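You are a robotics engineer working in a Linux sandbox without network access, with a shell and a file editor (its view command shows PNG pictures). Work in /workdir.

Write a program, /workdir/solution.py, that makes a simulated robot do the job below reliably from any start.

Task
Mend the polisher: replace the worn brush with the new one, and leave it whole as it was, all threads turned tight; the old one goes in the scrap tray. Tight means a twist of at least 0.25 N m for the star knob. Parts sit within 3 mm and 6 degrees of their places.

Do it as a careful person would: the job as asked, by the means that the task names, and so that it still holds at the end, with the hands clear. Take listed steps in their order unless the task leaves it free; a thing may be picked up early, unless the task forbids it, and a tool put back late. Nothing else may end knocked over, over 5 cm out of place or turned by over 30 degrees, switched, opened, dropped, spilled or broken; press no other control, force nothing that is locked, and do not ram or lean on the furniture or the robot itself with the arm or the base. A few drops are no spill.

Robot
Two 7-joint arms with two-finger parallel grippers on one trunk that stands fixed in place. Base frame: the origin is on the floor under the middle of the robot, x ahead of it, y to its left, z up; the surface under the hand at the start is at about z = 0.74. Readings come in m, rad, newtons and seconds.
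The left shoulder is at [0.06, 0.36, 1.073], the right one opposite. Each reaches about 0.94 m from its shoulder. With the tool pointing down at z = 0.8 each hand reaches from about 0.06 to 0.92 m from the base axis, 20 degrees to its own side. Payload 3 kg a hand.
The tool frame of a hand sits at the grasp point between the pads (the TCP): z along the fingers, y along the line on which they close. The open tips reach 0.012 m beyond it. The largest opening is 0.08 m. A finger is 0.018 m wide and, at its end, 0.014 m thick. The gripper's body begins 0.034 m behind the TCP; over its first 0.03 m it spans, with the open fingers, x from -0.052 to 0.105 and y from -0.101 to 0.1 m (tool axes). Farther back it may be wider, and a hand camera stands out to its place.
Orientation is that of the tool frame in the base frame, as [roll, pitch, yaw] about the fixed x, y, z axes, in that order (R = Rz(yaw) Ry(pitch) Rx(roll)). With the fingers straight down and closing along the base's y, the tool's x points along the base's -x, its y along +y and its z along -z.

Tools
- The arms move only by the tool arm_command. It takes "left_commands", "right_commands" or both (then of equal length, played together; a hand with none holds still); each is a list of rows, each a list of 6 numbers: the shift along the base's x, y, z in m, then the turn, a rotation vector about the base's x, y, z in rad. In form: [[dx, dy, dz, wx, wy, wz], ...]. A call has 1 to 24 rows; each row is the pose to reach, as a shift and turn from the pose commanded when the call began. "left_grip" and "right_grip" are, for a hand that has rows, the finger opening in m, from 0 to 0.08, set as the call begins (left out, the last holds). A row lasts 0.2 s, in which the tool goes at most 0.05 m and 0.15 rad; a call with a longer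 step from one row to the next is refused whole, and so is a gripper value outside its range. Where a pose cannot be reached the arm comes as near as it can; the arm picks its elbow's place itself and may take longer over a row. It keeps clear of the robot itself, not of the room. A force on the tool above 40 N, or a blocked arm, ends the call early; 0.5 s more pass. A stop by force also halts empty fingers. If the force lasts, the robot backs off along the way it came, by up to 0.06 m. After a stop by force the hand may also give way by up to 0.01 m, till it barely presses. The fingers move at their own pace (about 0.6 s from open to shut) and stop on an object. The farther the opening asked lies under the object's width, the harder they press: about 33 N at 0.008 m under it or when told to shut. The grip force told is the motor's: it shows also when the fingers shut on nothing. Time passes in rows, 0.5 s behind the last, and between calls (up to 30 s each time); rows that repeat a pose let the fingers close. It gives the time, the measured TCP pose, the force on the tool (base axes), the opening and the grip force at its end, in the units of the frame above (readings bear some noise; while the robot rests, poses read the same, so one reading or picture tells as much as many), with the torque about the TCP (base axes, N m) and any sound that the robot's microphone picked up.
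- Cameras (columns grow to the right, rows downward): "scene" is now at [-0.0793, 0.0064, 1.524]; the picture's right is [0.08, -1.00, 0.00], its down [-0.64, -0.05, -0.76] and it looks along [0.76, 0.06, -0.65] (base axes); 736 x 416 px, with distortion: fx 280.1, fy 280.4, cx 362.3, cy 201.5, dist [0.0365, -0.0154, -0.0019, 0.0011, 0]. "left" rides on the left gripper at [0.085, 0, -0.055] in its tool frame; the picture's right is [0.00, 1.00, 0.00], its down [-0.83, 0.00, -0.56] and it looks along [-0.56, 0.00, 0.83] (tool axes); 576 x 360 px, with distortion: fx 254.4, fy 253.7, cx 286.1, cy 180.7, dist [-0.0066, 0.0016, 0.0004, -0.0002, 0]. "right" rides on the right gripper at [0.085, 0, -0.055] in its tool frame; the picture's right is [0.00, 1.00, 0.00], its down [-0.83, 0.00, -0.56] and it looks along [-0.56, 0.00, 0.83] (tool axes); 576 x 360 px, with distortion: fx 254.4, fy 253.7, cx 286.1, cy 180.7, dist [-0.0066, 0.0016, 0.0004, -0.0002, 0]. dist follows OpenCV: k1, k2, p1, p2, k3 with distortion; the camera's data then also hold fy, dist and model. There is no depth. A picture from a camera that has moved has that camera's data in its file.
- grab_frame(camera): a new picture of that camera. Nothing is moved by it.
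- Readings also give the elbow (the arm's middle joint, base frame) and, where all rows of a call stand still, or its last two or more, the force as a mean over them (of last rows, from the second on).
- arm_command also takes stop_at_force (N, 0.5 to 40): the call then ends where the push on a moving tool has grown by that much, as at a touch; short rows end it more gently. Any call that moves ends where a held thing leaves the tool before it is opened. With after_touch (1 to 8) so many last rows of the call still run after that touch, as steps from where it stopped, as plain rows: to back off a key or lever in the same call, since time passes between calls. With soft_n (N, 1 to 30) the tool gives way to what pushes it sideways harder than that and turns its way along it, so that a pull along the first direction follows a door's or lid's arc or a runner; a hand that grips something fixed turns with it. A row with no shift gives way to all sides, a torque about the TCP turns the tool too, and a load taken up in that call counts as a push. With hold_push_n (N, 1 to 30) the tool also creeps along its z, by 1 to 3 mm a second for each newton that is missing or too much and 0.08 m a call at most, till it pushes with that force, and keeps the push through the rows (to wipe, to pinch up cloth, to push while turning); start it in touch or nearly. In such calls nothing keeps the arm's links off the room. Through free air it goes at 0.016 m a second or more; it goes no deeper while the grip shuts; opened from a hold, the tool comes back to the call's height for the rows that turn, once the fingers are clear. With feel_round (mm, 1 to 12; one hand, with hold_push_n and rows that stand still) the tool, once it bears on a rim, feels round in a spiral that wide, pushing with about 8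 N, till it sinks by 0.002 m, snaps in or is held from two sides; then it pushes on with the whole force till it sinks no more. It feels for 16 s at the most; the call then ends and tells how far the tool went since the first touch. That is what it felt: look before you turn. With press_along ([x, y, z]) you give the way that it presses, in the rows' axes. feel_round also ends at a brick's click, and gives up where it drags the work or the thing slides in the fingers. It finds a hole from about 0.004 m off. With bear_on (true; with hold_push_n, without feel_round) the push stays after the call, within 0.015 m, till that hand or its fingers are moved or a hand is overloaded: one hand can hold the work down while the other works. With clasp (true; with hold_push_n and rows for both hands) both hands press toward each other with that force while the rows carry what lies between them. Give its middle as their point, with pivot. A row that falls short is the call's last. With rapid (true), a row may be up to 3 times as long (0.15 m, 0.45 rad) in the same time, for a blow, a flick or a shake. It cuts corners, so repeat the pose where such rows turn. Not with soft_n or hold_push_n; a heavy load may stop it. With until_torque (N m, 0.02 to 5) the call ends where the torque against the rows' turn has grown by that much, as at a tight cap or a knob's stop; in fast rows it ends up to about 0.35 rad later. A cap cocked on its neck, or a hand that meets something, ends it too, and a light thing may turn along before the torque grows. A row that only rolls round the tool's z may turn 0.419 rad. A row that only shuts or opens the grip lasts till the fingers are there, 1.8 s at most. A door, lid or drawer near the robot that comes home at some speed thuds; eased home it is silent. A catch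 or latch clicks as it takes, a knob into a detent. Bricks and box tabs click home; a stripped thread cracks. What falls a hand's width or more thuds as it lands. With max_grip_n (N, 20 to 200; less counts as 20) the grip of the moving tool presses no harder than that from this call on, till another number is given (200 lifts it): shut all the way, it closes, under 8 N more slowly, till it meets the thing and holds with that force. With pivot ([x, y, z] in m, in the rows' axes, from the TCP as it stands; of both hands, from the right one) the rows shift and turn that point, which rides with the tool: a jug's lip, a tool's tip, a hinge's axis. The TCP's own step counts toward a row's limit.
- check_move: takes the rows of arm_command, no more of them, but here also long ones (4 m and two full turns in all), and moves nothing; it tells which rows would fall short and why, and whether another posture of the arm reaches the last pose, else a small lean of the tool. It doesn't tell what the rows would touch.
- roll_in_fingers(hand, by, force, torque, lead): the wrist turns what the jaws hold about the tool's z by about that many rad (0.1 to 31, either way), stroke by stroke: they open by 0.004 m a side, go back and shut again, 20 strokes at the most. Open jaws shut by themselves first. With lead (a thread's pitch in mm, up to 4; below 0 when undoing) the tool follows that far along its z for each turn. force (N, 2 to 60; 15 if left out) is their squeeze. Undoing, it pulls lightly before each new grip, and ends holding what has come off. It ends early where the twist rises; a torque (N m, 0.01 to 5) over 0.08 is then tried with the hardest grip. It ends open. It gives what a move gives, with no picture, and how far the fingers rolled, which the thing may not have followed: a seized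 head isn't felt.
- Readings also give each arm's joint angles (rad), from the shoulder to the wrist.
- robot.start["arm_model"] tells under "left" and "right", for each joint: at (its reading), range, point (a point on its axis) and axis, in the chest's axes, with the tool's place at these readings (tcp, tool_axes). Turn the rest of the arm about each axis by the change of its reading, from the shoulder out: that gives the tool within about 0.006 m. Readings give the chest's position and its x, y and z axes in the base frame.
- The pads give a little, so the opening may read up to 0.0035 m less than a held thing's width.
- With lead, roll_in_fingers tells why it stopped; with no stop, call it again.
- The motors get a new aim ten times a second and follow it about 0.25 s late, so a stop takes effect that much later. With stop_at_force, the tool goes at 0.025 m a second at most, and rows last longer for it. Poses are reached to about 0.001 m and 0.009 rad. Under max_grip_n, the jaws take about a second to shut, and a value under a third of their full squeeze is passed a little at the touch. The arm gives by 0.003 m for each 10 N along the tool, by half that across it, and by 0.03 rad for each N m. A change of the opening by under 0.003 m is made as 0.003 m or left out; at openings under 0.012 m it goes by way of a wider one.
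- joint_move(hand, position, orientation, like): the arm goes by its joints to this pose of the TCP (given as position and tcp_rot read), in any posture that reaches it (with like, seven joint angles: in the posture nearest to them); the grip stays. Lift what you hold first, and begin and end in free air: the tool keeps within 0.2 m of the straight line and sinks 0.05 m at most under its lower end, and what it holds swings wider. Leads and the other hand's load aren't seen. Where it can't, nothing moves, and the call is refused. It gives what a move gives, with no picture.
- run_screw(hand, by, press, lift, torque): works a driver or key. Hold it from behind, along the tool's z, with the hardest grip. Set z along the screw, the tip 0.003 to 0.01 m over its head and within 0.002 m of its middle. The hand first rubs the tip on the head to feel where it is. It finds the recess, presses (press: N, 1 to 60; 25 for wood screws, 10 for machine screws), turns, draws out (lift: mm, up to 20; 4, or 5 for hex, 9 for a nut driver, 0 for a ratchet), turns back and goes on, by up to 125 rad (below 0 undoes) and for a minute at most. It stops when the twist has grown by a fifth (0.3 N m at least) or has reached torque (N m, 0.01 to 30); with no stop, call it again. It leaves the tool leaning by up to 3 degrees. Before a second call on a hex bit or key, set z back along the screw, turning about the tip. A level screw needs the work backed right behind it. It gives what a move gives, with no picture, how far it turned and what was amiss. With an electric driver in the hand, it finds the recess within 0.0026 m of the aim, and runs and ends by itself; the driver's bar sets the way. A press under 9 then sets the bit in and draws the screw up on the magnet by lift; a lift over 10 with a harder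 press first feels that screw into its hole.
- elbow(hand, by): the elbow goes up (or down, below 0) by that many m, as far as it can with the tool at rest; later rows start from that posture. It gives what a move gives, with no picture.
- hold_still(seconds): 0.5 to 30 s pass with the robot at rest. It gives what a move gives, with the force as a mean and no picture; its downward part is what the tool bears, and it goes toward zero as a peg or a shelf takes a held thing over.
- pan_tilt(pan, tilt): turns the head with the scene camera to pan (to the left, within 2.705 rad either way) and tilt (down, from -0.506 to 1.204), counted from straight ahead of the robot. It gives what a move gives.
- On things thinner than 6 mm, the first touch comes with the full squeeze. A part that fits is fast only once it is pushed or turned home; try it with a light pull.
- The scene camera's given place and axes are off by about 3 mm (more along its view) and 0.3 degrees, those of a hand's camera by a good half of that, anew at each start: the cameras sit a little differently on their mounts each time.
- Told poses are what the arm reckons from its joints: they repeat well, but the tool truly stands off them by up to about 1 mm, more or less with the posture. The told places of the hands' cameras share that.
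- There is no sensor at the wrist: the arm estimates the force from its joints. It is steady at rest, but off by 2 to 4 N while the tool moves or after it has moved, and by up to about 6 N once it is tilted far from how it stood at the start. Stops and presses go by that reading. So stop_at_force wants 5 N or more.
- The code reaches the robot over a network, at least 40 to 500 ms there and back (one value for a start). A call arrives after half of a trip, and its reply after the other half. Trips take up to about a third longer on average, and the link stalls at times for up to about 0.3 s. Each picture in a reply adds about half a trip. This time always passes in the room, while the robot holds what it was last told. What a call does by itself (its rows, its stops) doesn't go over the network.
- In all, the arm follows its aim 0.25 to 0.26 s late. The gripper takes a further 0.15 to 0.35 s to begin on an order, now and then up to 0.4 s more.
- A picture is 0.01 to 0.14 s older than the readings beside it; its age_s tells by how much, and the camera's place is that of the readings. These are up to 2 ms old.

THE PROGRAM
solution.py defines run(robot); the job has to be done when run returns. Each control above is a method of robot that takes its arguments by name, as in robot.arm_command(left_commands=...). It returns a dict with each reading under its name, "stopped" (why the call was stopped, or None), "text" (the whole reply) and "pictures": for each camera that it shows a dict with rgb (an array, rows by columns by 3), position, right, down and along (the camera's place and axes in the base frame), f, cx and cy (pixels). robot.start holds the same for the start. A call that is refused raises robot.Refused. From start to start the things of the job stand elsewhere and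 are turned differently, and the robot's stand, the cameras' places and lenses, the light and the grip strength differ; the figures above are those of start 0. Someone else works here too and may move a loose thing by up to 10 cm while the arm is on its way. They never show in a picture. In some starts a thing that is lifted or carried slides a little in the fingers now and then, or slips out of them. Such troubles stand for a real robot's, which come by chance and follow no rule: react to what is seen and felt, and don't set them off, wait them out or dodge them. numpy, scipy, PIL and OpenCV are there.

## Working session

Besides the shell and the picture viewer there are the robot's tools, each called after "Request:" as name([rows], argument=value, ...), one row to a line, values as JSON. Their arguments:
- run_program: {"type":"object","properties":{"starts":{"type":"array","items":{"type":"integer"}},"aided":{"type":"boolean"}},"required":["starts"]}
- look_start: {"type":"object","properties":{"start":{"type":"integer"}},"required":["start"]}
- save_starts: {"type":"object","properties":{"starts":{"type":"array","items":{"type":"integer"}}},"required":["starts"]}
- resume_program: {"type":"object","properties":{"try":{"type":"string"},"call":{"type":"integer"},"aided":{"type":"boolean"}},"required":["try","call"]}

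Start 0 reads:
t: 0.0
left_position: [0.5084, 0.2695, 1.1424]
left_tcp_rot: [3.141, 0.0, 3.142]
left_force: [0.0, -0.2, 0.3]
left_moment: [0.06, -0.01, 0.01]
left_opening: 0.08
left_grasp_force: 0.0
left_joint angles: [0.082, -0.319, 0.105, 2.227, 0.035, 1.232, 0.169]
left_elbow: [0.0381, 0.3529, 1.3991]
right_position: [0.5057, -0.2521, 1.141]
right_tcp_rot: [3.14, -0.003, 3.136]
right_force: [0.0, -0.1, 0.0]
right_moment: [0.01, 0.0, 0.0]
right_opening: 0.08
right_grasp_force: 0.1
right_joint angles: [0.113, -0.314, 0.11, 2.222, 0.038, 1.234, 0.211]
right_elbow: [0.04, -0.3531, 1.3991]
chest position: [0.0001, 0.0002, 1.0729]
chest axes: [[1.0, -0.0002, 0.0], [0.0002, 1.0, 0.0], [0.0, 0.0, 1.0]]
head pan, tilt: [0.075, 0.702]
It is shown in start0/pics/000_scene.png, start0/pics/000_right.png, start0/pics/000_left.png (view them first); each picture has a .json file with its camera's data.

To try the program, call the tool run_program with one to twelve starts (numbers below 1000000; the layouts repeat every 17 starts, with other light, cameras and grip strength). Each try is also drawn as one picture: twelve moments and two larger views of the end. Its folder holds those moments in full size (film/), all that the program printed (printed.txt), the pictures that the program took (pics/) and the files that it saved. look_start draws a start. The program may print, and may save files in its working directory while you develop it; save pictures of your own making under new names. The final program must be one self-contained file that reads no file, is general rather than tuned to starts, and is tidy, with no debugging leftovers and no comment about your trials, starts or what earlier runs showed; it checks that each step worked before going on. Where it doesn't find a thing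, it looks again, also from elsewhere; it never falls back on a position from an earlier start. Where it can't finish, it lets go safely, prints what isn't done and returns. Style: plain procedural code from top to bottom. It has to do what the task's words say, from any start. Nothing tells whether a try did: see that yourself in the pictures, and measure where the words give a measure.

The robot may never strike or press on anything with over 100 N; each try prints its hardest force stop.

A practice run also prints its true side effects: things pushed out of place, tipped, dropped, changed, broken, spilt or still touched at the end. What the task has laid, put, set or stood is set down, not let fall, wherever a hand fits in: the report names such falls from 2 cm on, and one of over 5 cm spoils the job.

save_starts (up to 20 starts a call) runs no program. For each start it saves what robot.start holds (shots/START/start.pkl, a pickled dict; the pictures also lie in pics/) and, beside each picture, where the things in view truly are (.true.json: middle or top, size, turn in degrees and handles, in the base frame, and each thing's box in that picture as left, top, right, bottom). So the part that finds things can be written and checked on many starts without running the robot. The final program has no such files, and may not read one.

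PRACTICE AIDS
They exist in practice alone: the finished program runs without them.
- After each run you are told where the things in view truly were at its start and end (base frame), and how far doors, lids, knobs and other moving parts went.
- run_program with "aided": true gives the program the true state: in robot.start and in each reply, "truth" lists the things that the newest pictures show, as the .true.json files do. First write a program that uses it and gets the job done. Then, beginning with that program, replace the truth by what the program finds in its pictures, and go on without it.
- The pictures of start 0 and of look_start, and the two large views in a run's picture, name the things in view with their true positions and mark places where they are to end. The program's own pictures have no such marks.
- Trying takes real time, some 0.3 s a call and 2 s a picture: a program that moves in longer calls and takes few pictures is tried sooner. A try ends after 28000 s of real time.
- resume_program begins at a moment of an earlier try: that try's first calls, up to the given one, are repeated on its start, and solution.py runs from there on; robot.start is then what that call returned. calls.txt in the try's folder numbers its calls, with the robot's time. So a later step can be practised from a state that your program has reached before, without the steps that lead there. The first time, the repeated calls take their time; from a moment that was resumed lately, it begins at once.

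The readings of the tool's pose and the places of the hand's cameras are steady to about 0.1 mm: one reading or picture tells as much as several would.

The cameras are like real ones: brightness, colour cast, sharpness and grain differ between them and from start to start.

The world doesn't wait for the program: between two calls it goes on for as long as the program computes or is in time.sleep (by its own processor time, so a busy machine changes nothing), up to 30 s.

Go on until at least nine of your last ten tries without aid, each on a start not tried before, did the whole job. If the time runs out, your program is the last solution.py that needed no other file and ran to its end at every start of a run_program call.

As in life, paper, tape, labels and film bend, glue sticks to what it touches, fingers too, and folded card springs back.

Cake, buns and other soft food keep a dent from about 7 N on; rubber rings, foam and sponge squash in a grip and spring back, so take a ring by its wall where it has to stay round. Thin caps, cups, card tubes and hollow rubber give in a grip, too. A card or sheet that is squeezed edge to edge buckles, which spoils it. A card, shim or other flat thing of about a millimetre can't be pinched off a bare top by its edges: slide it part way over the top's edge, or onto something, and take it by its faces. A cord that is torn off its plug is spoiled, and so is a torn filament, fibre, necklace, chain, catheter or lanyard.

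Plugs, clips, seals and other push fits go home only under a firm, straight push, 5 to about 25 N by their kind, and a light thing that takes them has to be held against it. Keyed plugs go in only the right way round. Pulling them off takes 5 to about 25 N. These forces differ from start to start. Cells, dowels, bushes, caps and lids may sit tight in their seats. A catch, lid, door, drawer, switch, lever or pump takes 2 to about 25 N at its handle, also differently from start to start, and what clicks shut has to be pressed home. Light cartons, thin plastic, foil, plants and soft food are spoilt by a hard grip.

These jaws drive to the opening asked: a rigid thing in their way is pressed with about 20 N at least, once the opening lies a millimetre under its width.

```bash
cd /workdir; ls -laR . | head -50; cat start0/pics/*.json; nproc; python3 -c "import cv2, scipy; print(cv2.__version__, scipy.__version__)"
```

```text
.:
total 16
drwxr-xr-x  4 agent agent 4096 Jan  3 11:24 .
drwxr-xr-x 22 root  root  4096 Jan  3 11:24 ..
drwxr-xr-x  2 agent agent 4096 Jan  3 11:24 pics
drwxr-xr-x  3 agent agent 4096 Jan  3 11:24 start0

./pics:
total 8
drwxr-xr-x 2 agent agent 4096 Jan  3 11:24 .
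drwxr-xr-x 4 agent agent 4096 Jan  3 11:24 ..

./start0:
total 12
drwxr-xr-x 3 agent agent 4096 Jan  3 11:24 .
drwxr-xr-x 4 agent agent 4096 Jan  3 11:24 ..
drwxr-xr-x 2 agent agent 4096 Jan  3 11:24 pics

./start0/pics:
total 916
drwxr-xr-x 2 agent agent   4096 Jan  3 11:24 .
drwxr-xr-x 3 agent agent   4096 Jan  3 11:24 ..
-rw-r--r-- 1 agent agent    275 Jan  1  1970 000_left.json
-rw-r--r-- 1 agent agent 266781 Jan  1  1970 000_left.png
-rw-r--r-- 1 agent agent    274 Jan  1  1970 000_right.json
-rw-r--r-- 1 agent agent 291755 Jan  1  1970 000_right.png
-rw-r--r-- 1 agent agent    275 Jan  1  1970 000_scene.json
-rw-r--r-- 1 agent agent 350554 Jan  1  1970 000_scene.png
{"position": [0.4226, 0.2707, 1.1979], "right": [-0.0002, 1.0, 0.0017], "down": [0.8268, -0.0008, 0.5624], "along": [0.5624, 0.0015, -0.8268], "f": 254.4, "cx": 286.1, "cy": 180.7, "fy": 253.7, "dist": [-0.0066, 0.0016, 0.0004, -0.0002, 0], "model": "radial", "age_s": 0.042}{"position": [0.4222, -0.2523, 1.1973], "right": [0.0041, 1.0, 0.0025], "down": [0.8292, -0.0048, 0.559], "along": [0.559, -0.0002, -0.8292], "f": 254.4, "cx": 286.1, "cy": 180.7, "fy": 253.7, "dist": [-0.0066, 0.0016, 0.0004, -0.0002, 0], "model": "radial", "age_s": 0.025}{"position": [-0.0793, 0.0064, 1.524], "right": [0.0756, -0.9971, 0.0], "down": [-0.6431, -0.0487, -0.7642], "along": [0.762, 0.0577, -0.645], "f": 280.1, "cx": 362.3, "cy": 201.5, "fy": 280.4, "dist": [0.0365, -0.0154, -0.0019, 0.0011, 0], "model": "radial", "age_s": 0.028}2
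4.12.0 1.16.1
```

View /workdir/start0/pics/000_scene.png

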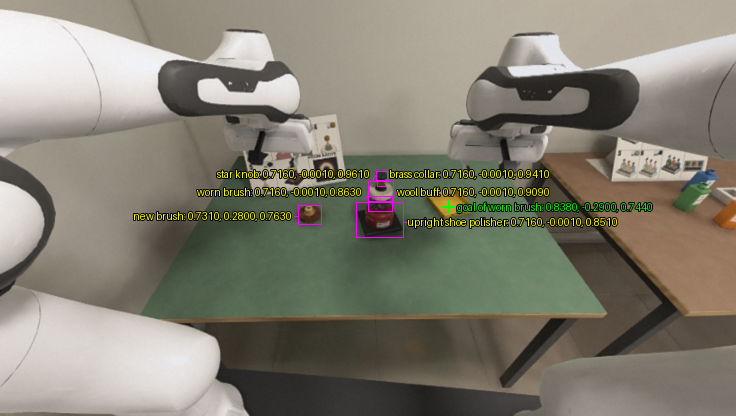

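View /workdir/start0/pics/000_right.png

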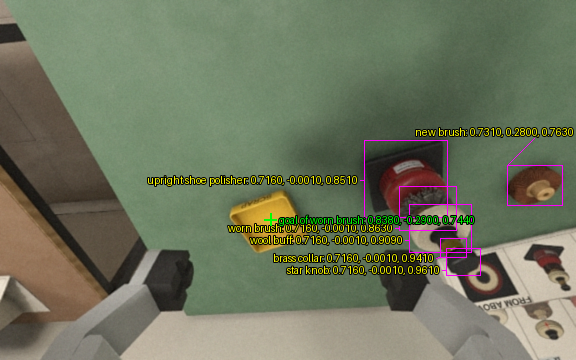

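View /workdir/start0/pics/000_left.png

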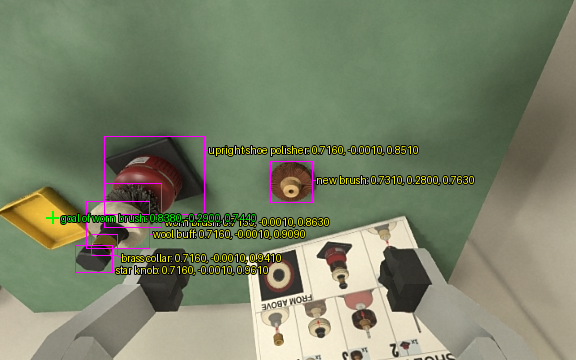

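Request:
save_starts(starts=[0,1,2,3,4,5,6,7,8,9,10,11,12,13,14,15,16])

```text
shots/0: start.pkl, pics/000_scene.true.json, pics/000_right.true.json, pics/000_left.true.json
shots/1: start.pkl, pics/000_scene.true.json, pics/000_right.true.json, pics/000_left.true.json
shots/2: start.pkl, pics/000_scene.true.json, pics/000_right.true.json, pics/000_left.true.json
shots/3: start.pkl, pics/000_scene.true.json, pics/000_right.true.json, pics/000_left.true.json
shots/4: start.pkl, pics/000_scene.true.json, pics/000_right.true.json, pics/000_left.true.json
shots/5: start.pkl, pics/000_scene.true.json, pics/000_right.true.json, pics/000_left.true.json
shots/6: start.pkl, pics/000_scene.true.json, pics/000_right.true.json, pics/000_left.true.json
shots/7: start.pkl, pics/000_scene.true.json, pics/000_right.true.json, pics/000_left.true.json
shots/8: start.pkl, pics/000_scene.true.json, pics/000_right.true.json, pics/000_left.true.json
shots/9: start.pkl, pics/000_scene.true.json, pics/000_right.true.json, pics/000_left.true.json
shots/10: start.pkl, pics/000_scene.true.json, pics/000_right.true.json, pics/000_left.true.json
shots/11: start.pkl, pics/000_scene.true.json, pics/000_right.true.json, pics/000_left.true.json
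shots/12: start.pkl, pics/000_scene.true.json, pics/000_right.true.json, pics/000_left.true.json
shots/13: start.pkl, pics/000_scene.true.json, pics/000_right.true.json, pics/000_left.true.json
shots/14: start.pkl, pics/000_scene.true.json, pics/000_right.true.json, pics/000_left.true.json
shots/15: start.pkl, pics/000_scene.true.json, pics/000_right.true.json, pics/000_left.true.json
shots/16: start.pkl, pics/000_scene.true.json, pics/000_right.true.json, pics/000_left.true.json
```

```bash
cd /workdir; ls shots/0 shots/0/pics; cat shots/0/pics/000_scene.true.json; echo; python3 -c "
import pickle
d=pickle.load(open('shots/0/start.pkl','rb'))
for k,v in d.items():
    if k=='pictures':
        for c,p in v.items(): print(c,{a:(b if a!='rgb' else b.shape) for a,b in p.items()})
    else: print(k,repr(v))
"
```

```text
shots/0:
pics
start.pkl

shots/0/pics:
000_left.json
000_left.png
000_left.true.json
000_right.json
000_right.png
000_right.true.json
000_scene.json
000_scene.png
000_scene.true.json
{"time_s": 0.0, "things": [{"name": "upright shoe polisher", "centre": [0.716, -0.001, 0.851], "size": [0.15, 0.14, 0.223], "yaw": -71.0, "tilt": 0, "foot_top_z": [0.74, 0.963], "box": [356, 202, 403, 237]}, {"name": "new brush", "centre": [0.731, 0.28, 0.763], "size": [0.088, 0.088, 0.046], "yaw": 139.0, "tilt": 0, "foot_top_z": [0.74, 0.786], "box": [298, 205, 321, 224]}, {"name": "wool buff", "centre": [0.716, -0.001, 0.909], "size": [0.088, 0.088, 0.046], "yaw": -71.0, "tilt": 0, "foot_top_z": [0.886, 0.932], "box": [368, 181, 393, 201]}, {"name": "brass collar", "centre": [0.716, -0.001, 0.941], "size": [0.028, 0.027, 0.018], "yaw": -71.0, "tilt": 0, "foot_top_z": [0.932, 0.95], "box": [377, 180, 385, 186]}, {"name": "star knob", "centre": [0.716, -0.001, 0.961], "size":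 [0.04, 0.04, 0.023], "yaw": -71.0, "tilt": 0, "foot_top_z": [0.95, 0.973], "box": [376, 171, 387, 181]}, {"name": "worn brush", "centre": [0.716, -0.001, 0.863], "size": [0.088, 0.088, 0.046], "yaw": -71.0, "tilt": 0, "foot_top_z": [0.84, 0.886], "box": [368, 196, 392, 211]}, {"name": "shine scrap", "top": [0.838, -0.29, 0.744], "size": [0.134, 0.134], "yaw": -67.0}]}
stopped None
text 't: 0.0\nleft_position: [0.5084, 0.2695, 1.1424]\nleft_tcp_rot: [3.141, 0.0, 3.142]\nleft_force: [0.0, -0.2, 0.3]\nleft_moment: [0.06, -0.01, 0.01]\nleft_opening: 0.08\nleft_grasp_force: 0.0\nleft_joint angles: [0.082, -0.319, 0.105, 2.227, 0.035, 1.232, 0.169]\nleft_elbow: [0.0381, 0.3529, 1.3991]\nright_position: [0.5057, -0.2521, 1.141]\nright_tcp_rot: [3.14, -0.003, 3.136]\nright_force: [0.0, -0.1, 0.0]\nright_moment: [0.01, 0.0, 0.0]\nright_opening: 0.08\nright_grasp_force: 0.1\nright_joint angles: [0.113, -0.314, 0.11, 2.222, 0.038, 1.234, 0.211]\nright_elbow: [0.04, -0.3531, 1.3991]\nchest position: [0.0001, 0.0002, 1.0729]\nchest axes: [[1.0, -0.0002, 0.0], [0.0002, 1.0, 0.0], [0.0, 0.0, 1.0]]\nhead pan, tilt: [0.075, 0.702]'
t 0.0
left_position [0.5084, 0.2695, 1.1424]
left_tcp_rot [3.141, 0.0, 3.142]
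left_force [0.0, -0.2, 0.3]
left_moment [0.06, -0.01, 0.01]
left_opening 0.08
left_grasp_force 0.0
left_joint angles [0.082, -0.319, 0.105, 2.227, 0.035, 1.232, 0.169]
left_elbow [0.0381, 0.3529, 1.3991]
right_position [0.5057, -0.2521, 1.141]
right_tcp_rot [3.14, -0.003, 3.136]
right_force [0.0, -0.1, 0.0]
right_moment [0.01, 0.0, 0.0]
right_opening 0.08
right_grasp_force 0.1
right_joint angles [0.113, -0.314, 0.11, 2.222, 0.038, 1.234, 0.211]
right_elbow [0.04, -0.3531, 1.3991]
chest position [0.0001, 0.0002, 1.0729]
chest axes [[1.0, -0.0002, 0.0], [0.0002, 1.0, 0.0], [0.0, 0.0, 1.0]]
head pan, tilt [0.075, 0.702]
scene {'position': array([-0.0793,  0.0064,  1.524 ]), 'right': array([ 0.0756, -0.9971,  0.    ]), 'down': array([-0.6431, -0.0487, -0.7642]), 'along': array([ 0.762 ,  0.0577, -0.645 ]), 'f': 280.1, 'cx': 362.3, 'cy': 201.5, 'fy': 280.4, 'dist': array([ 0.0365, -0.0154, -0.0019,  0.0011,  0.    ]), 'model': 'radial', 'age_s': 0.028, 'rgb': (416, 736, 3)}
right {'position': array([ 0.4222, -0.2523,  1.1973]), 'right': array([0.0041, 1.    , 0.0025]), 'down': array([ 0.8292, -0.0048,  0.559 ]), 'along': array([ 5.590e-01, -2.000e-04, -8.292e-01]), 'f': 254.4, 'cx': 286.1, 'cy': 180.7, 'fy': 253.7, 'dist': array([-0.0066,  0.0016,  0.0004, -0.0002,  0.    ]), 'model': 'radial', 'age_s': 0.025, 'rgb': (360, 576, 3)}
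left {'position': array([0.4226, 0.2707, 1.1979]), 'right': array([-2.0e-04,  1.0e+00,  1.7e-03]), 'down': array([ 8.268e-01, -8.000e-04,  5.624e-01]), 'along': array([ 0.5624,  0.0015, -0.8268]), 'f': 254.4, 'cx': 286.1, 'cy': 180.7, 'fy': 253.7, 'dist': array([-0.0066,  0.0016,  0.0004, -0.0002,  0.    ]), 'model': 'radial', 'age_s': 0.042, 'rgb': (360, 576, 3)}
arm_model {'left': {'at': [0.08151, -0.31974, 0.10489, 2.22687, 0.03456, 1.23255, 0.16912], 'range': [[-2.86234, 2.86234], [-1.72788, 1.72788], [-2.86234, 2.86234], [0.10472, 3.03687], [-2.86234, 2.86234], [-0.57596, 3.12414], [-3.64774, 2.07694]], 'point': [[0.06, 0.36, 0.0], [0.06, 0.36, 0.0], [-0.039, 0.3681, 0.3], [0.0379, 0.3531, 0.3258], [0.4215, 0.2845, 0.2763], [0.4215, 0.2845, 0.2763], [0.5083, 0.2697, 0.1694]], 'axis': [[0.0, 0.0, -1.0], [0.0814, 0.9967, 0.0], [0.3133, -0.0256, -0.9493], [0.1801, 0.9831, 0.0329], [-0.93, 0.1592, 0.3314], [0.1689, 0.9856, 0.0003], [-0.0005, -0.0002, 1.0]], 'slides': [False, False, False, False, False, False, False], 'tcp': [0.5083, 0.2697, 0.0694], 'tool_axes': [[-1.0, 0.0006, -0.0005], [0.0006, 1.0, 0.0002], [0.0005, 0.0002, -1.0]]}, 'right': {'at': [0.11432, -0.31329, 0.11013, 2.22268, 0.0377, 1.2336, 0.21118], 'range': [[-2.86234, 2.86234], [-1.72788, 1.72788], [-2.86234, 2.86234], [0.10472, 3.03687], [-2.86234, 2.86234], [-0.57596, 3.12414], [-3.64774, 2.07694]], 'point': [[0.06, -0.36, 0.0], [0.06, -0.36, 0.0], [-0.0368, -0.3711, 0.3006], [0.0397, -0.3532, 0.3259], [0.4203, -0.2702, 0.2755], [0.4203, -0.2702, 0.2755], [0.5061, -0.2521, 0.1683]], 'axis': [[0.0, 0.0, 1.0], [-0.114, 0.9935, 0.0], [-0.3062, -0.0351, 0.9513], [-0.2171, 0.9756, -0.0339], [0.9226, 0.1938, -0.3335], [-0.205, 0.9788, 0.0016], [-0.0031, 0.001, -1.0]], 'slides': [False, False, False, False,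 False, False, False], 'tcp': [0.5058, -0.252, 0.0683], 'tool_axes': [[-1.0, 0.0048, 0.0031], [0.0048, 1.0, 0.001], [-0.0031, 0.001, -1.0]]}}
```

```bash
cd /workdir; mkdir -p tmp; cat > tmp/mont.py <<'E'
import cv2,numpy as np,sys
ims=[cv2.imread(f'shots/{i}/pics/000_scene.png') for i in range(17)]
ims=[cv2.resize(i[90:330,160:580],None,fx=1.2,fy=1.2) for i in ims]
for k,i in enumerate(ims): cv2.putText(i,str(k),(5,20),0,0.7,(0,0,255),2)
ims.append(np.zeros_like(ims[0]))
cv2.imwrite('tmp/m1.png',np.vstack([np.hstack(ims[r*3:r*3+3]) for r in range(3)]))
cv2.imwrite('tmp/m2.png',np.vstack([np.hstack(ims[r*3:r*3+3]) for r in range(3,6)]))
E
python3 tmp/mont.py
```

```text
(no output)
```

View /workdir/tmp/m1.png

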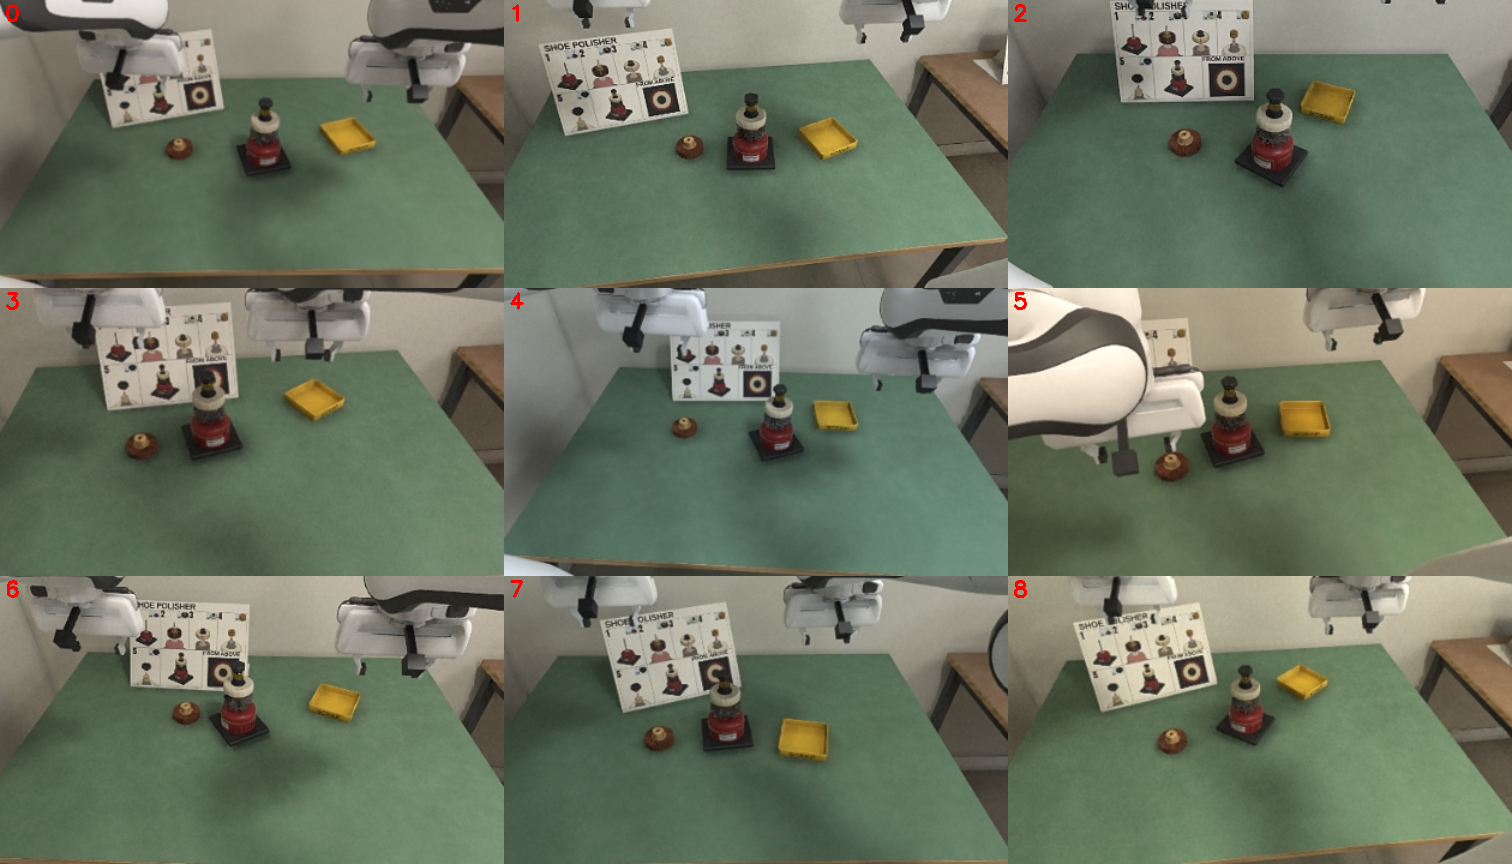

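View /workdir/tmp/m2.png

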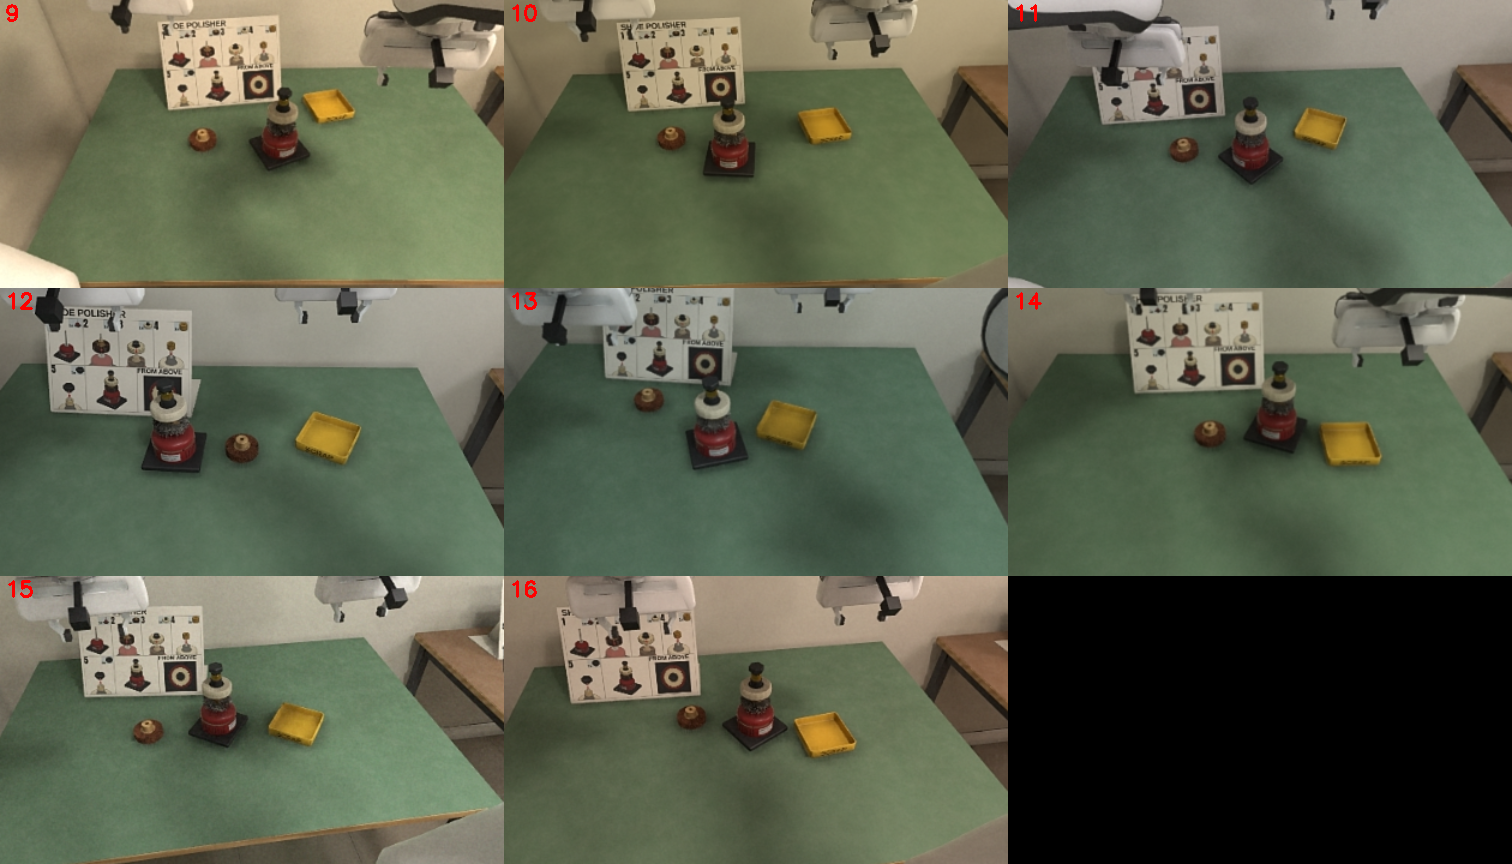

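```bash
cd /workdir; python3 -c "
import json,pickle
for i in range(17):
    T={}
    for c in ['scene','left','right']:
        for t in json.load(open(f'shots/{i}/pics/000_{c}.true.json'))['things']: T[t['name']]=t
    d=pickle.load(open(f'shots/{i}/start.pkl','rb'))
    print(i,d['left_position'],d['right_position'],d['head pan, tilt'],d['chest position'])
    for n,t in T.items(): print('   ',n,t.get('centre',t.get('top')),t['size'],t['yaw'],t.get('foot_top_z'))
"
```

```text
0 [0.5084, 0.2695, 1.1424] [0.5057, -0.2521, 1.141] [0.075, 0.702] [0.0001, 0.0002, 1.0729]
    upright shoe polisher [0.716, -0.001, 0.851] [0.15, 0.14, 0.223] -71.0 [0.74, 0.963]
    new brush [0.731, 0.28, 0.763] [0.088, 0.088, 0.046] 139.0 [0.74, 0.786]
    wool buff [0.716, -0.001, 0.909] [0.088, 0.088, 0.046] -71.0 [0.886, 0.932]
    brass collar [0.716, -0.001, 0.941] [0.028, 0.027, 0.018] -71.0 [0.932, 0.95]
    star knob [0.716, -0.001, 0.961] [0.04, 0.04, 0.023] -71.0 [0.95, 0.973]
    worn brush [0.716, -0.001, 0.863] [0.088, 0.088, 0.046] -71.0 [0.84, 0.886]
    shine scrap [0.838, -0.29, 0.744] [0.134, 0.134] -67.0 None
1 [0.6299, 0.2644, 1.2092] [0.5584, -0.3202, 1.1967] [-0.044, 0.744] [-0.0, -0.0001, 1.0729]
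    upright shoe polisher [0.669, -0.052, 0.851] [0.15, 0.14, 0.223] -92.0 [0.74, 0.963]
    new brush [0.701, 0.145, 0.763] [0.088, 0.088, 0.046] -148.0 [0.74, 0.786]
    wool buff [0.669, -0.052, 0.909] [0.088, 0.088, 0.046] -92.0 [0.886, 0.932]
    brass collar [0.669, -0.052, 0.941] [0.028, 0.027, 0.018] -92.0 [0.932, 0.95]
    star knob [0.669, -0.052, 0.961] [0.04, 0.04, 0.023] -92.0 [0.95, 0.973]
    worn brush [0.669, -0.052, 0.863] [0.088, 0.088, 0.046] -92.0 [0.84, 0.886]
    shine scrap [0.721, -0.311, 0.744] [0.134, 0.134] -67.0 None
2 [0.6375, 0.224, 1.1462] [0.5559, -0.2417, 1.224] [0.049, 0.789] [0.0001, -0.0001, 1.073]
    upright shoe polisher [0.595, -0.016, 0.851] [0.15, 0.14, 0.223] -121.0 [0.74, 0.963]
    new brush [0.636, 0.226, 0.763] [0.088, 0.088, 0.046] -179.0 [0.74, 0.786]
    wool buff [0.595, -0.016, 0.909] [0.088, 0.088, 0.046] -121.0 [0.886, 0.932]
    brass collar [0.595, -0.016, 0.941] [0.028, 0.027, 0.018] -121.0 [0.932, 0.95]
    star knob [0.595, -0.016, 0.961] [0.04, 0.04, 0.023] -121.0 [0.95, 0.973]
    worn brush [0.595, -0.016, 0.863] [0.088, 0.088, 0.046] -121.0 [0.84, 0.886]
    shine scrap [0.83, -0.186, 0.744] [0.134, 0.134] -110.0 None
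    leaflet [0.921, 0.26, 0.873] [0.42, 0.193, 0.265] -85.0 [0.74, 1.005]
3 [0.5119, 0.2333, 1.1828] [0.5086, -0.1054, 1.1602] [-0.003, 0.735] [0.0001, -0.0, 1.0731]
    upright shoe polisher [0.718, 0.093, 0.851] [0.15, 0.14, 0.223] -71.0 [0.74, 0.963]
    new brush [0.679, 0.287, 0.763] [0.088, 0.088, 0.046] 32.0 [0.74, 0.786]
    wool buff [0.718, 0.093, 0.909] [0.088, 0.088, 0.046] -71.0 [0.886, 0.932]
    brass collar [0.718, 0.093, 0.941] [0.028, 0.027, 0.018] -71.0 [0.932, 0.95]
    star knob [0.718, 0.093, 0.961] [0.04, 0.04, 0.023] -71.0 [0.95, 0.973]
    worn brush [0.718, 0.093, 0.863] [0.088, 0.088, 0.046] -71.0 [0.84, 0.886]
    shine scrap [0.892, -0.228, 0.744] [0.134, 0.134] -53.0 None
4 [0.4903, 0.2505, 1.2149] [0.5256, -0.243, 1.1406] [0.117, 0.7] [0.0001, -0.0, 1.0729]
    upright shoe polisher [0.74, 0.002, 0.851] [0.15, 0.14, 0.223] -65.0 [0.74, 0.963]
    new brush [0.769, 0.325, 0.763] [0.088, 0.088, 0.046] 113.0 [0.74, 0.786]
    wool buff [0.74, 0.002, 0.909] [0.088, 0.088, 0.046] -65.0 [0.886, 0.932]
    brass collar [0.74, 0.002, 0.941] [0.028, 0.027, 0.018] -65.0 [0.932, 0.95]
    star knob [0.74, 0.002, 0.961] [0.04, 0.04, 0.023] -65.0 [0.95, 0.973]
    worn brush [0.74, 0.002, 0.863] [0.088, 0.088, 0.046] -65.0 [0.84, 0.886]
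    shine scrap [0.903, -0.206, 0.744] [0.134, 0.134] -86.0 None
5 [0.3328, 0.0421, 1.1404] [0.4802, -0.3539, 1.1811] [-0.241, 0.712] [0.0001, -0.0001, 1.073]
    upright shoe polisher [0.71, -0.161, 0.851] [0.15, 0.14, 0.223] -82.0 [0.74, 0.963]
    new brush [0.659, 0.013, 0.763] [0.088, 0.088, 0.046] -110.0 [0.74, 0.786]
    wool buff [0.71, -0.161, 0.909] [0.088, 0.088, 0.046] -82.0 [0.886, 0.932]
    brass collar [0.71, -0.161, 0.941] [0.028, 0.027, 0.018] -82.0 [0.932, 0.95]
    star knob [0.71, -0.161, 0.961] [0.04, 0.04, 0.023] -82.0 [0.95, 0.973]
    worn brush [0.71, -0.161, 0.863] [0.088, 0.088, 0.046] -82.0 [0.84, 0.886]
    shine scrap [0.764, -0.398, 0.744] [0.134, 0.134] -103.0 None
6 [0.5493, 0.3769, 1.1463] [0.494, -0.1826, 1.1671] [0.112, 0.684] [-0.0001, 0.0001, 1.0731]
    upright shoe polisher [0.791, 0.119, 0.851] [0.15, 0.14, 0.223] -145.0 [0.74, 0.963]
    new brush [0.824, 0.294, 0.763] [0.088, 0.088, 0.046] -3.0 [0.74, 0.786]
    wool buff [0.791, 0.119, 0.909] [0.088, 0.088, 0.046] -145.0 [0.886, 0.932]
    brass collar [0.791, 0.119, 0.941] [0.028, 0.027, 0.018] -145.0 [0.932, 0.95]
    star knob [0.791, 0.119, 0.961] [0.04, 0.04, 0.023] -145.0 [0.95, 0.973]
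    worn brush [0.791, 0.119, 0.863] [0.088, 0.088, 0.046] -145.0 [0.84, 0.886]
    shine scrap [0.932, -0.19, 0.744] [0.134, 0.134] -111.0 None
7 [0.6279, 0.2255, 1.1971] [0.6447, -0.2315, 1.1322] [-0.07, 0.682] [0.0002, 0.0001, 1.0729]
    upright shoe polisher [0.765, 0.002, 0.851] [0.15, 0.14, 0.223] -86.0 [0.74, 0.963]
    new brush [0.749, 0.206, 0.763] [0.088, 0.088, 0.046] -179.0 [0.74, 0.786]
    wool buff [0.765, 0.002, 0.909] [0.088, 0.088, 0.046] -86.0 [0.886, 0.932]
    brass collar [0.765, 0.002, 0.941] [0.028, 0.027, 0.018] -86.0 [0.932, 0.95]
    star knob [0.765, 0.002, 0.961] [0.04, 0.04, 0.023] -86.0 [0.95, 0.973]
    worn brush [0.765, 0.002, 0.863] [0.088, 0.088, 0.046] -86.0 [0.84, 0.886]
    shine scrap [0.715, -0.229, 0.744] [0.134, 0.134] -105.0 None
    scrap tray [0.715, -0.229, 0.755] [0.14, 0.14, 0.03] -105.0 [0.74, 0.77]
8 [0.6002, 0.2078, 1.1891] [0.5927, -0.2695, 1.1571] [-0.061, 0.723] [0.0001, 0.0, 1.073]
    upright shoe polisher [0.714, -0.037, 0.851] [0.15, 0.14, 0.223] -122.0 [0.74, 0.963]
    new brush [0.646, 0.195, 0.763] [0.088, 0.088, 0.046] 1.0 [0.74, 0.786]
    wool buff [0.714, -0.037, 0.909] [0.088, 0.088, 0.046] -122.0 [0.886, 0.932]
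    brass collar [0.714, -0.037, 0.941] [0.028, 0.027, 0.018] -122.0 [0.932, 0.95]
    star knob [0.714, -0.037, 0.961] [0.04, 0.04, 0.023] -122.0 [0.95, 0.973]
    worn brush [0.714, -0.037, 0.863] [0.088, 0.088, 0.046] -122.0 [0.84, 0.886]
    shine scrap [0.926, -0.259, 0.744] [0.134, 0.134] -49.0 None
9 [0.5496, 0.2692, 1.202] [0.4699, -0.2467, 1.1632] [0.099, 0.754] [-0.0001, -0.0, 1.073]
    upright shoe polisher [0.679, -0.032, 0.851] [0.15, 0.14, 0.223] -60.0 [0.74, 0.963]
    new brush [0.691, 0.215, 0.763] [0.088, 0.088, 0.046] -15.0 [0.74, 0.786]
    wool buff [0.679, -0.032, 0.909] [0.088, 0.088, 0.046] -60.0 [0.886, 0.932]
    brass collar [0.679, -0.032, 0.941] [0.028, 0.027, 0.018] -60.0 [0.932, 0.95]
    star knob [0.679, -0.032, 0.961] [0.04, 0.04, 0.023] -60.0 [0.95, 0.973]
    worn brush [0.679, -0.032, 0.863] [0.088, 0.088, 0.046] -60.0 [0.84, 0.886]
    shine scrap [0.905, -0.204, 0.744] [0.134, 0.134] -70.0 None
10 [0.6027, 0.1968, 1.2027] [0.5611, -0.3047, 1.1555] [-0.108, 0.73] [-0.0001, -0.0, 1.073]
    upright shoe polisher [0.676, -0.038, 0.851] [0.15, 0.14, 0.223] -99.0 [0.74, 0.963]
    new brush [0.785, 0.145, 0.763] [0.088, 0.088, 0.046] -72.0 [0.74, 0.786]
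    wool buff [0.676, -0.038, 0.909] [0.088, 0.088, 0.046] -99.0 [0.886, 0.932]
    brass collar [0.676, -0.038, 0.941] [0.028, 0.027, 0.018] -99.0 [0.932, 0.95]
    star knob [0.676, -0.038, 0.961] [0.04, 0.04, 0.023] -99.0 [0.95, 0.973]
    worn brush [0.676, -0.038, 0.863] [0.088, 0.088, 0.046] -99.0 [0.84, 0.886]
    shine scrap [0.792, -0.36, 0.744] [0.134, 0.134] -84.0 None
11 [0.4748, 0.2349, 1.1386] [0.6375, -0.2068, 1.2] [0.014, 0.768] [-0.0001, 0.0001, 1.073]
    upright shoe polisher [0.62, 0.013, 0.851] [0.15, 0.14, 0.223] -135.0 [0.74, 0.963]
    new brush [0.65, 0.222, 0.763] [0.088, 0.088, 0.046] -34.0 [0.74, 0.786]
    wool buff [0.62, 0.013, 0.909] [0.088, 0.088, 0.046] -135.0 [0.886, 0.932]
    brass collar [0.62, 0.013, 0.941] [0.028, 0.027, 0.018] -135.0 [0.932, 0.95]
    star knob [0.62, 0.013, 0.961] [0.04, 0.04, 0.023] -135.0 [0.95, 0.973]
    worn brush [0.62, 0.013, 0.863] [0.088, 0.088, 0.046] -135.0 [0.84, 0.886]
    shine scrap [0.756, -0.218, 0.744] [0.134, 0.134] -114.0 None
12 [0.5073, 0.2355, 1.2173] [0.5868, -0.1676, 1.185] [-0.016, 0.717] [0.0, -0.0001, 1.073]
    upright shoe polisher [0.691, 0.164, 0.851] [0.15, 0.14, 0.223] -95.0 [0.74, 0.963]
    new brush [0.695, -0.012, 0.763] [0.088, 0.088, 0.046] 9.0 [0.74, 0.786]
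    wool buff [0.691, 0.164, 0.909] [0.088, 0.088, 0.046] -95.0 [0.886, 0.932]
    brass collar [0.691, 0.164, 0.941] [0.028, 0.027, 0.018] -95.0 [0.932, 0.95]
    star knob [0.691, 0.164, 0.961] [0.04, 0.04, 0.023] -95.0 [0.95, 0.973]
    worn brush [0.691, 0.164, 0.863] [0.088, 0.088, 0.046] -95.0 [0.84, 0.886]
    shine scrap [0.73, -0.248, 0.744] [0.134, 0.134] -120.0 None
13 [0.5231, 0.2959, 1.1461] [0.6678, -0.1539, 1.1332] [0.005, 0.771] [-0.0001, -0.0001, 1.0729]
    upright shoe polisher [0.621, 0.088, 0.851] [0.15, 0.14, 0.223] -75.0 [0.74, 0.963]
    new brush [0.807, 0.306, 0.763] [0.088, 0.088, 0.046] -46.0 [0.74, 0.786]
    wool buff [0.621, 0.088, 0.909] [0.088, 0.088, 0.046] -75.0 [0.886, 0.932]
    brass collar [0.621, 0.088, 0.941] [0.028, 0.027, 0.018] -75.0 [0.932, 0.95]
    star knob [0.621, 0.088, 0.961] [0.04, 0.04, 0.023] -75.0 [0.95, 0.973]
    worn brush [0.621, 0.088, 0.863] [0.088, 0.088, 0.046] -75.0 [0.84, 0.886]
    shine scrap [0.698, -0.111, 0.744] [0.134, 0.134] -112.0 None
    scrap tray [0.698, -0.111, 0.755] [0.14, 0.14, 0.03] -112.0 [0.74, 0.77]
14 [0.6456, 0.1401, 1.1731] [0.5104, -0.2683, 1.134] [-0.045, 0.728] [-0.0001, 0.0001, 1.0729]
    upright shoe polisher [0.738, -0.112, 0.851] [0.15, 0.14, 0.223] -114.0 [0.74, 0.963]
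    new brush [0.726, 0.077, 0.763] [0.088, 0.088, 0.046] -153.0 [0.74, 0.786]
    wool buff [0.738, -0.112, 0.909] [0.088, 0.088, 0.046] -114.0 [0.886, 0.932]
    brass collar [0.738, -0.112, 0.941] [0.028, 0.027, 0.018] -114.0 [0.932, 0.95]
    star knob [0.738, -0.112, 0.961] [0.04, 0.04, 0.023] -114.0 [0.95, 0.973]
    worn brush [0.738, -0.112, 0.863] [0.088, 0.088, 0.046] -114.0 [0.84, 0.886]
    shine scrap [0.67, -0.307, 0.744] [0.134, 0.134] -90.0 None
    scrap tray [0.67, -0.307, 0.755] [0.14, 0.14, 0.03] -90.0 [0.74, 0.77]
15 [0.5532, 0.0848, 1.2188] [0.5297, -0.4234, 1.205] [-0.253, 0.688] [-0.0, -0.0002, 1.0728]
    upright shoe polisher [0.774, -0.163, 0.851] [0.15, 0.14, 0.223] -39.0 [0.74, 0.963]
    new brush [0.798, 0.053, 0.763] [0.088, 0.088, 0.046] 85.0 [0.74, 0.786]
    wool buff [0.774, -0.163, 0.909] [0.088, 0.088, 0.046] -39.0 [0.886, 0.932]
    brass collar [0.774, -0.163, 0.941] [0.028, 0.027, 0.018] -39.0 [0.932, 0.95]
    star knob [0.774, -0.163, 0.961] [0.04, 0.04, 0.023] -39.0 [0.95, 0.973]
    worn brush [0.774, -0.163, 0.863] [0.088, 0.088, 0.046] -39.0 [0.84, 0.886]
    shine scrap [0.716, -0.401, 0.744] [0.134, 0.134] -129.0 None
16 [0.5335, 0.0631, 1.2024] [0.5743, -0.3776, 1.168] [-0.176, 0.716] [0.0001, -0.0001, 1.073]
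    upright shoe polisher [0.717, -0.187, 0.851] [0.15, 0.14, 0.223] -61.0 [0.74, 0.963]
    new brush [0.79, 0.0, 0.763] [0.088, 0.088, 0.046] 78.0 [0.74, 0.786]
    wool buff [0.717, -0.187, 0.909] [0.088, 0.088, 0.046] -61.0 [0.886, 0.932]
    brass collar [0.717, -0.187, 0.941] [0.028, 0.027, 0.018] -61.0 [0.932, 0.95]
    star knob [0.717, -0.187, 0.961] [0.04, 0.04, 0.023] -61.0 [0.95, 0.973]
    worn brush [0.717, -0.187, 0.863] [0.088, 0.088, 0.046] -61.0 [0.84, 0.886]
    shine scrap [0.646, -0.381, 0.744] [0.134, 0.134] -85.0 None
    scrap tray [0.646, -0.381, 0.755] [0.14, 0.14, 0.03] -85.0 [0.74, 0.77]
```

```bash
cd /workdir; mkdir -p dev; cat > dev/lib0.py <<'E'
import numpy as np, cv2, pickle
from scipy.spatial.transform import Rotation as Rot
R0=np.diag([-1.,1,-1])
S={}
def ori(head=0,tilt=0,roll=0):
    return Rot.from_euler('z',head,degrees=True).as_matrix()@Rot.from_euler('y',-tilt,degrees=True).as_matrix()@R0@Rot.from_euler('z',roll,degrees=True).as_matrix()
def upd(r):
    for k,v in r.items():
        if k not in('pictures',): S[k]=v
    return r
def pose(h):
    return np.array(S[h+'_position']),Rot.from_euler('xyz',S[h+'_tcp_rot']).as_matrix()
def move(robot,h,p=None,R=None,grip=None,step=0.04,astep=0.13,hold=0,**kw):
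    p0,Ra=pose(h)
    p=p0 if p is None else np.array(p,float); R=Ra if R is None else R
    w=Rot.from_matrix(R@Ra.T).as_rotvec(); d=p-p0
    n=max(1,int(np.ceil(max(np.linalg.norm(d)/step,np.linalg.norm(w)/astep))))
    done=0
    while done<n:
        m=min(24-hold,n-done)
        rows=[list(np.r_[d,w]*(i+1)/n) for i in range(m)]
        done+=m
        if done==n: rows+=[rows[-1]]*hold
        a={h+'_commands':rows}
        if grip is not None: a[h+'_grip']=grip
        r=upd(robot.arm_command(**a,**kw))
        if r['stopped']: print('STOP',r['stopped']); break
    return r
def show(tag,r): print('---',tag); print(r['text'])
CNT=[0]
def snap(robot,cam,tag):
    r=robot.grab_frame(camera=cam); p=r['pictures'][cam]
    pickle.dump({'pic':p,'truth':r.get('truth'),'S':{k:v for k,v in S.items() if k!='arm_model'}},open(f'{tag}.pkl','wb'))
    cv2.imwrite(f'{tag}.png',p['rgb'][:,:,::-1]); return p
CAMP=np.array([0.085,0,-0.055]); CAMA=np.array([-0.56,0,0.83])
def view(target,R,dist):
    return np.array(target)-R@(CAMA*dist+CAMP)
def truth(r): return {t['name']:t for t in r['truth']}
E
cat > dev/e1.py <<'E'
def run(robot):
    upd(robot.start)
    print(robot.start['truth'])
    T=truth(robot.start)
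    c=np.array(T['upright shoe polisher']['centre']); b=np.array(T['new brush']['centre'])
    R=ori(0,35); r=move(robot,'left',view([0.95,0.36,0.88],R,0.30),R); show('leaf',r); print(r.keys(), r['pictures'].keys())
    snap(robot,'left','leaf')
    R=ori(0,10); r=move(robot,'left',view(b,R,0.17),R); show('b',r)
    snap(robot,'left','brush1')
    R=ori(0,-25); r=move(robot,'left',view(b,R,0.16),R); show('b',r)
    snap(robot,'left','brush2')
    R=ori(0,0); r=move(robot,'left',[0.5,0.3,1.1],R)
    R=ori(20,50); r=move(robot,'right',view([c[0],c[1],0.91],R,0.19),R); show('p',r)
    snap(robot,'right','pol1')
    snap(robot,'scene','sc1')
    R=ori(20,0); r=move(robot,'right',[c[0]-0.1,c[1]-0.05,1.05],R); show('p',r)
    r=move(robot,'right',[c[0],c[1],1.01],R); show('p',r)
    snap(robot,'right','pol2')
    R=ori(0,0); r=move(robot,'right',[0.5,-0.3,1.1],R)
E
cat dev/lib0.py dev/e1.py > solution.py
```

```text
(no output)
```

Request:
run_program(starts=[0], aided=true)

```text
start 0: the program ran to its end; ended at 23 s after 14 calls; force stops 0; side effects: none; picture: runs/002_start0/film.png
truly, at the start (base frame, m): upright shoe polisher middle [0.716, -0.001, 0.851], turned -71.0 degrees; new brush middle [0.731, 0.28, 0.763], turned 139.0 degrees; wool buff middle [0.716, -0.001, 0.909], turned -71.0 degrees; brass collar middle [0.716, -0.001, 0.941], turned -71.0 degrees; star knob middle [0.716, -0.001, 0.961], turned -71.0 degrees; worn brush middle [0.716, -0.001, 0.863], turned -71.0 degrees; shine scrap top [0.838, -0.29, 0.744], turned -67.0 degrees
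truly, at the end (base frame, m): upright shoe polisher middle [0.716, -0.001, 0.851], turned -71.0 degrees; new brush middle [0.731, 0.28, 0.763], turned 139.0 degrees; wool buff middle [0.716, -0.001, 0.909], turned -71.0 degrees; brass collar middle [0.716, -0.001, 0.941], turned -71.0 degrees; star knob middle [0.716, -0.001, 0.961], turned -71.0 degrees; worn brush middle [0.716, -0.001, 0.863], turned -71.0 degrees; shine scrap top [0.838, -0.29, 0.744], turned -67.0 degrees
est axes: [[1.0, 0.0, -0.0001], [0.0, 1.0, 0.0], [0.0001, 0.0, 1.0]]
head pan, tilt: [0.075, 0.702]
--- p
t: 14.2
left_position: [0.4998, 0.3, 1.0999]
left_tcp_rot: [-3.141, -0.002, 3.141]
left_force: [1.2, 0.8, 1.7]
left_moment: [-0.01, 0.08, 0.01]
left_opening: 0.08
left_grasp_force: 0.0
left_joint angles: [0.072, -0.335, 0.059, 2.353, 0.021, 1.126, 0.117]
left_elbow: [0.034, 0.3571, 1.399]
right_position: [0.6294, -0.0324, 0.9609]
right_tcp_rot: [3.14, 0.871, -2.796]
right_force: [-0.2, -1.8, 0.7]
right_moment: [0.05, 0.2, 0.11]
right_opening: 0.08
right_grasp_force: 0.0
right_joint angles: [0.024, 0.387, 0.44, 2.007, -2.112, 0.197, 2.053]
right_elbow: [0.248, -0.3199, 1.3371]
right joints allow a turn about the tool's z of: [0.873, -6.283]
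chest position: [0.0002, -0.0, 1.0729]
chest axes: [[1.0, 0.0, 0.0], [0.0, 1.0, 0.0002], [0.0, -0.0002, 1.0]]
head pan, tilt: [0.075, 0.702]
--- p
t: 17.8
left_position: [0.4997, 0.3, 1.0999]
left_tcp_rot: [-3.141, -0.002, 3.141]
left_force: [1.5, 0.7, -2.0]
left_moment: [0.04, 0.22, -0.11]
left_opening: 0.08
left_grasp_force: 0.1
left_joint angles: [0.072, -0.335, 0.059, 2.353, 0.021, 1.126, 0.117]
left_elbow: [0.034, 0.3571, 1.399]
right_position: [0.615, -0.051, 1.049]
right_tcp_rot: [3.136, -0.002, -2.784]
right_force: [-0.2, 1.4, 1.3]
right_moment: [-0.08, 0.02, -0.07]
right_opening: 0.08
right_grasp_force: 0.2
right_joint angles: [-0.255, 0.41, 0.876, 1.742, -0.339, 1.15, 0.365]
right_elbow: [0.245, -0.3431, 1.3421]
right joints allow a turn about the tool's z of: [1.745, -4.363]
chest position: [0.0, 0.0001, 1.0729]
chest axes: [[1.0, 0.0, 0.0], [0.0, 1.0, 0.0001], [0.0, -0.0001, 1.0]]
head pan, tilt: [0.075, 0.702]
--- p
t: 19.3
left_position: [0.4998, 0.3005, 1.0999]
left_tcp_rot: [-3.141, -0.002, 3.141]
left_force: [0.7, -0.3, -0.1]
left_moment: [0.11, 0.11, -0.1]
left_opening: 0.08
left_grasp_force: 0.1
left_joint angles: [0.072, -0.335, 0.059, 2.353, 0.021, 1.126, 0.117]
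left_elbow: [0.034, 0.3571, 1.399]
right_position: [0.7167, -0.0006, 1.0102]
right_tcp_rot: [-3.134, 0.002, -2.794]
right_force: [-2.8, 0.4, 0.4]
right_moment: [-0.1, -0.3, 0.03]
right_opening: 0.08
right_grasp_force: 0.0
right_joint angles: [0.075, 0.829, 0.698, 1.152, -0.517, 1.328, 0.379]
right_elbow: [0.331, -0.2859, 1.24]
right joints allow a turn about the tool's z of: [1.745, -4.189]
chest position: [0.0002, 0.0003, 1.0729]
chest axes: [[1.0, 0.0002, 0.0], [-0.0002, 1.0, -0.0001], [0.0, 0.0001, 1.0]]
head pan, tilt: [0.075, 0.702]
```

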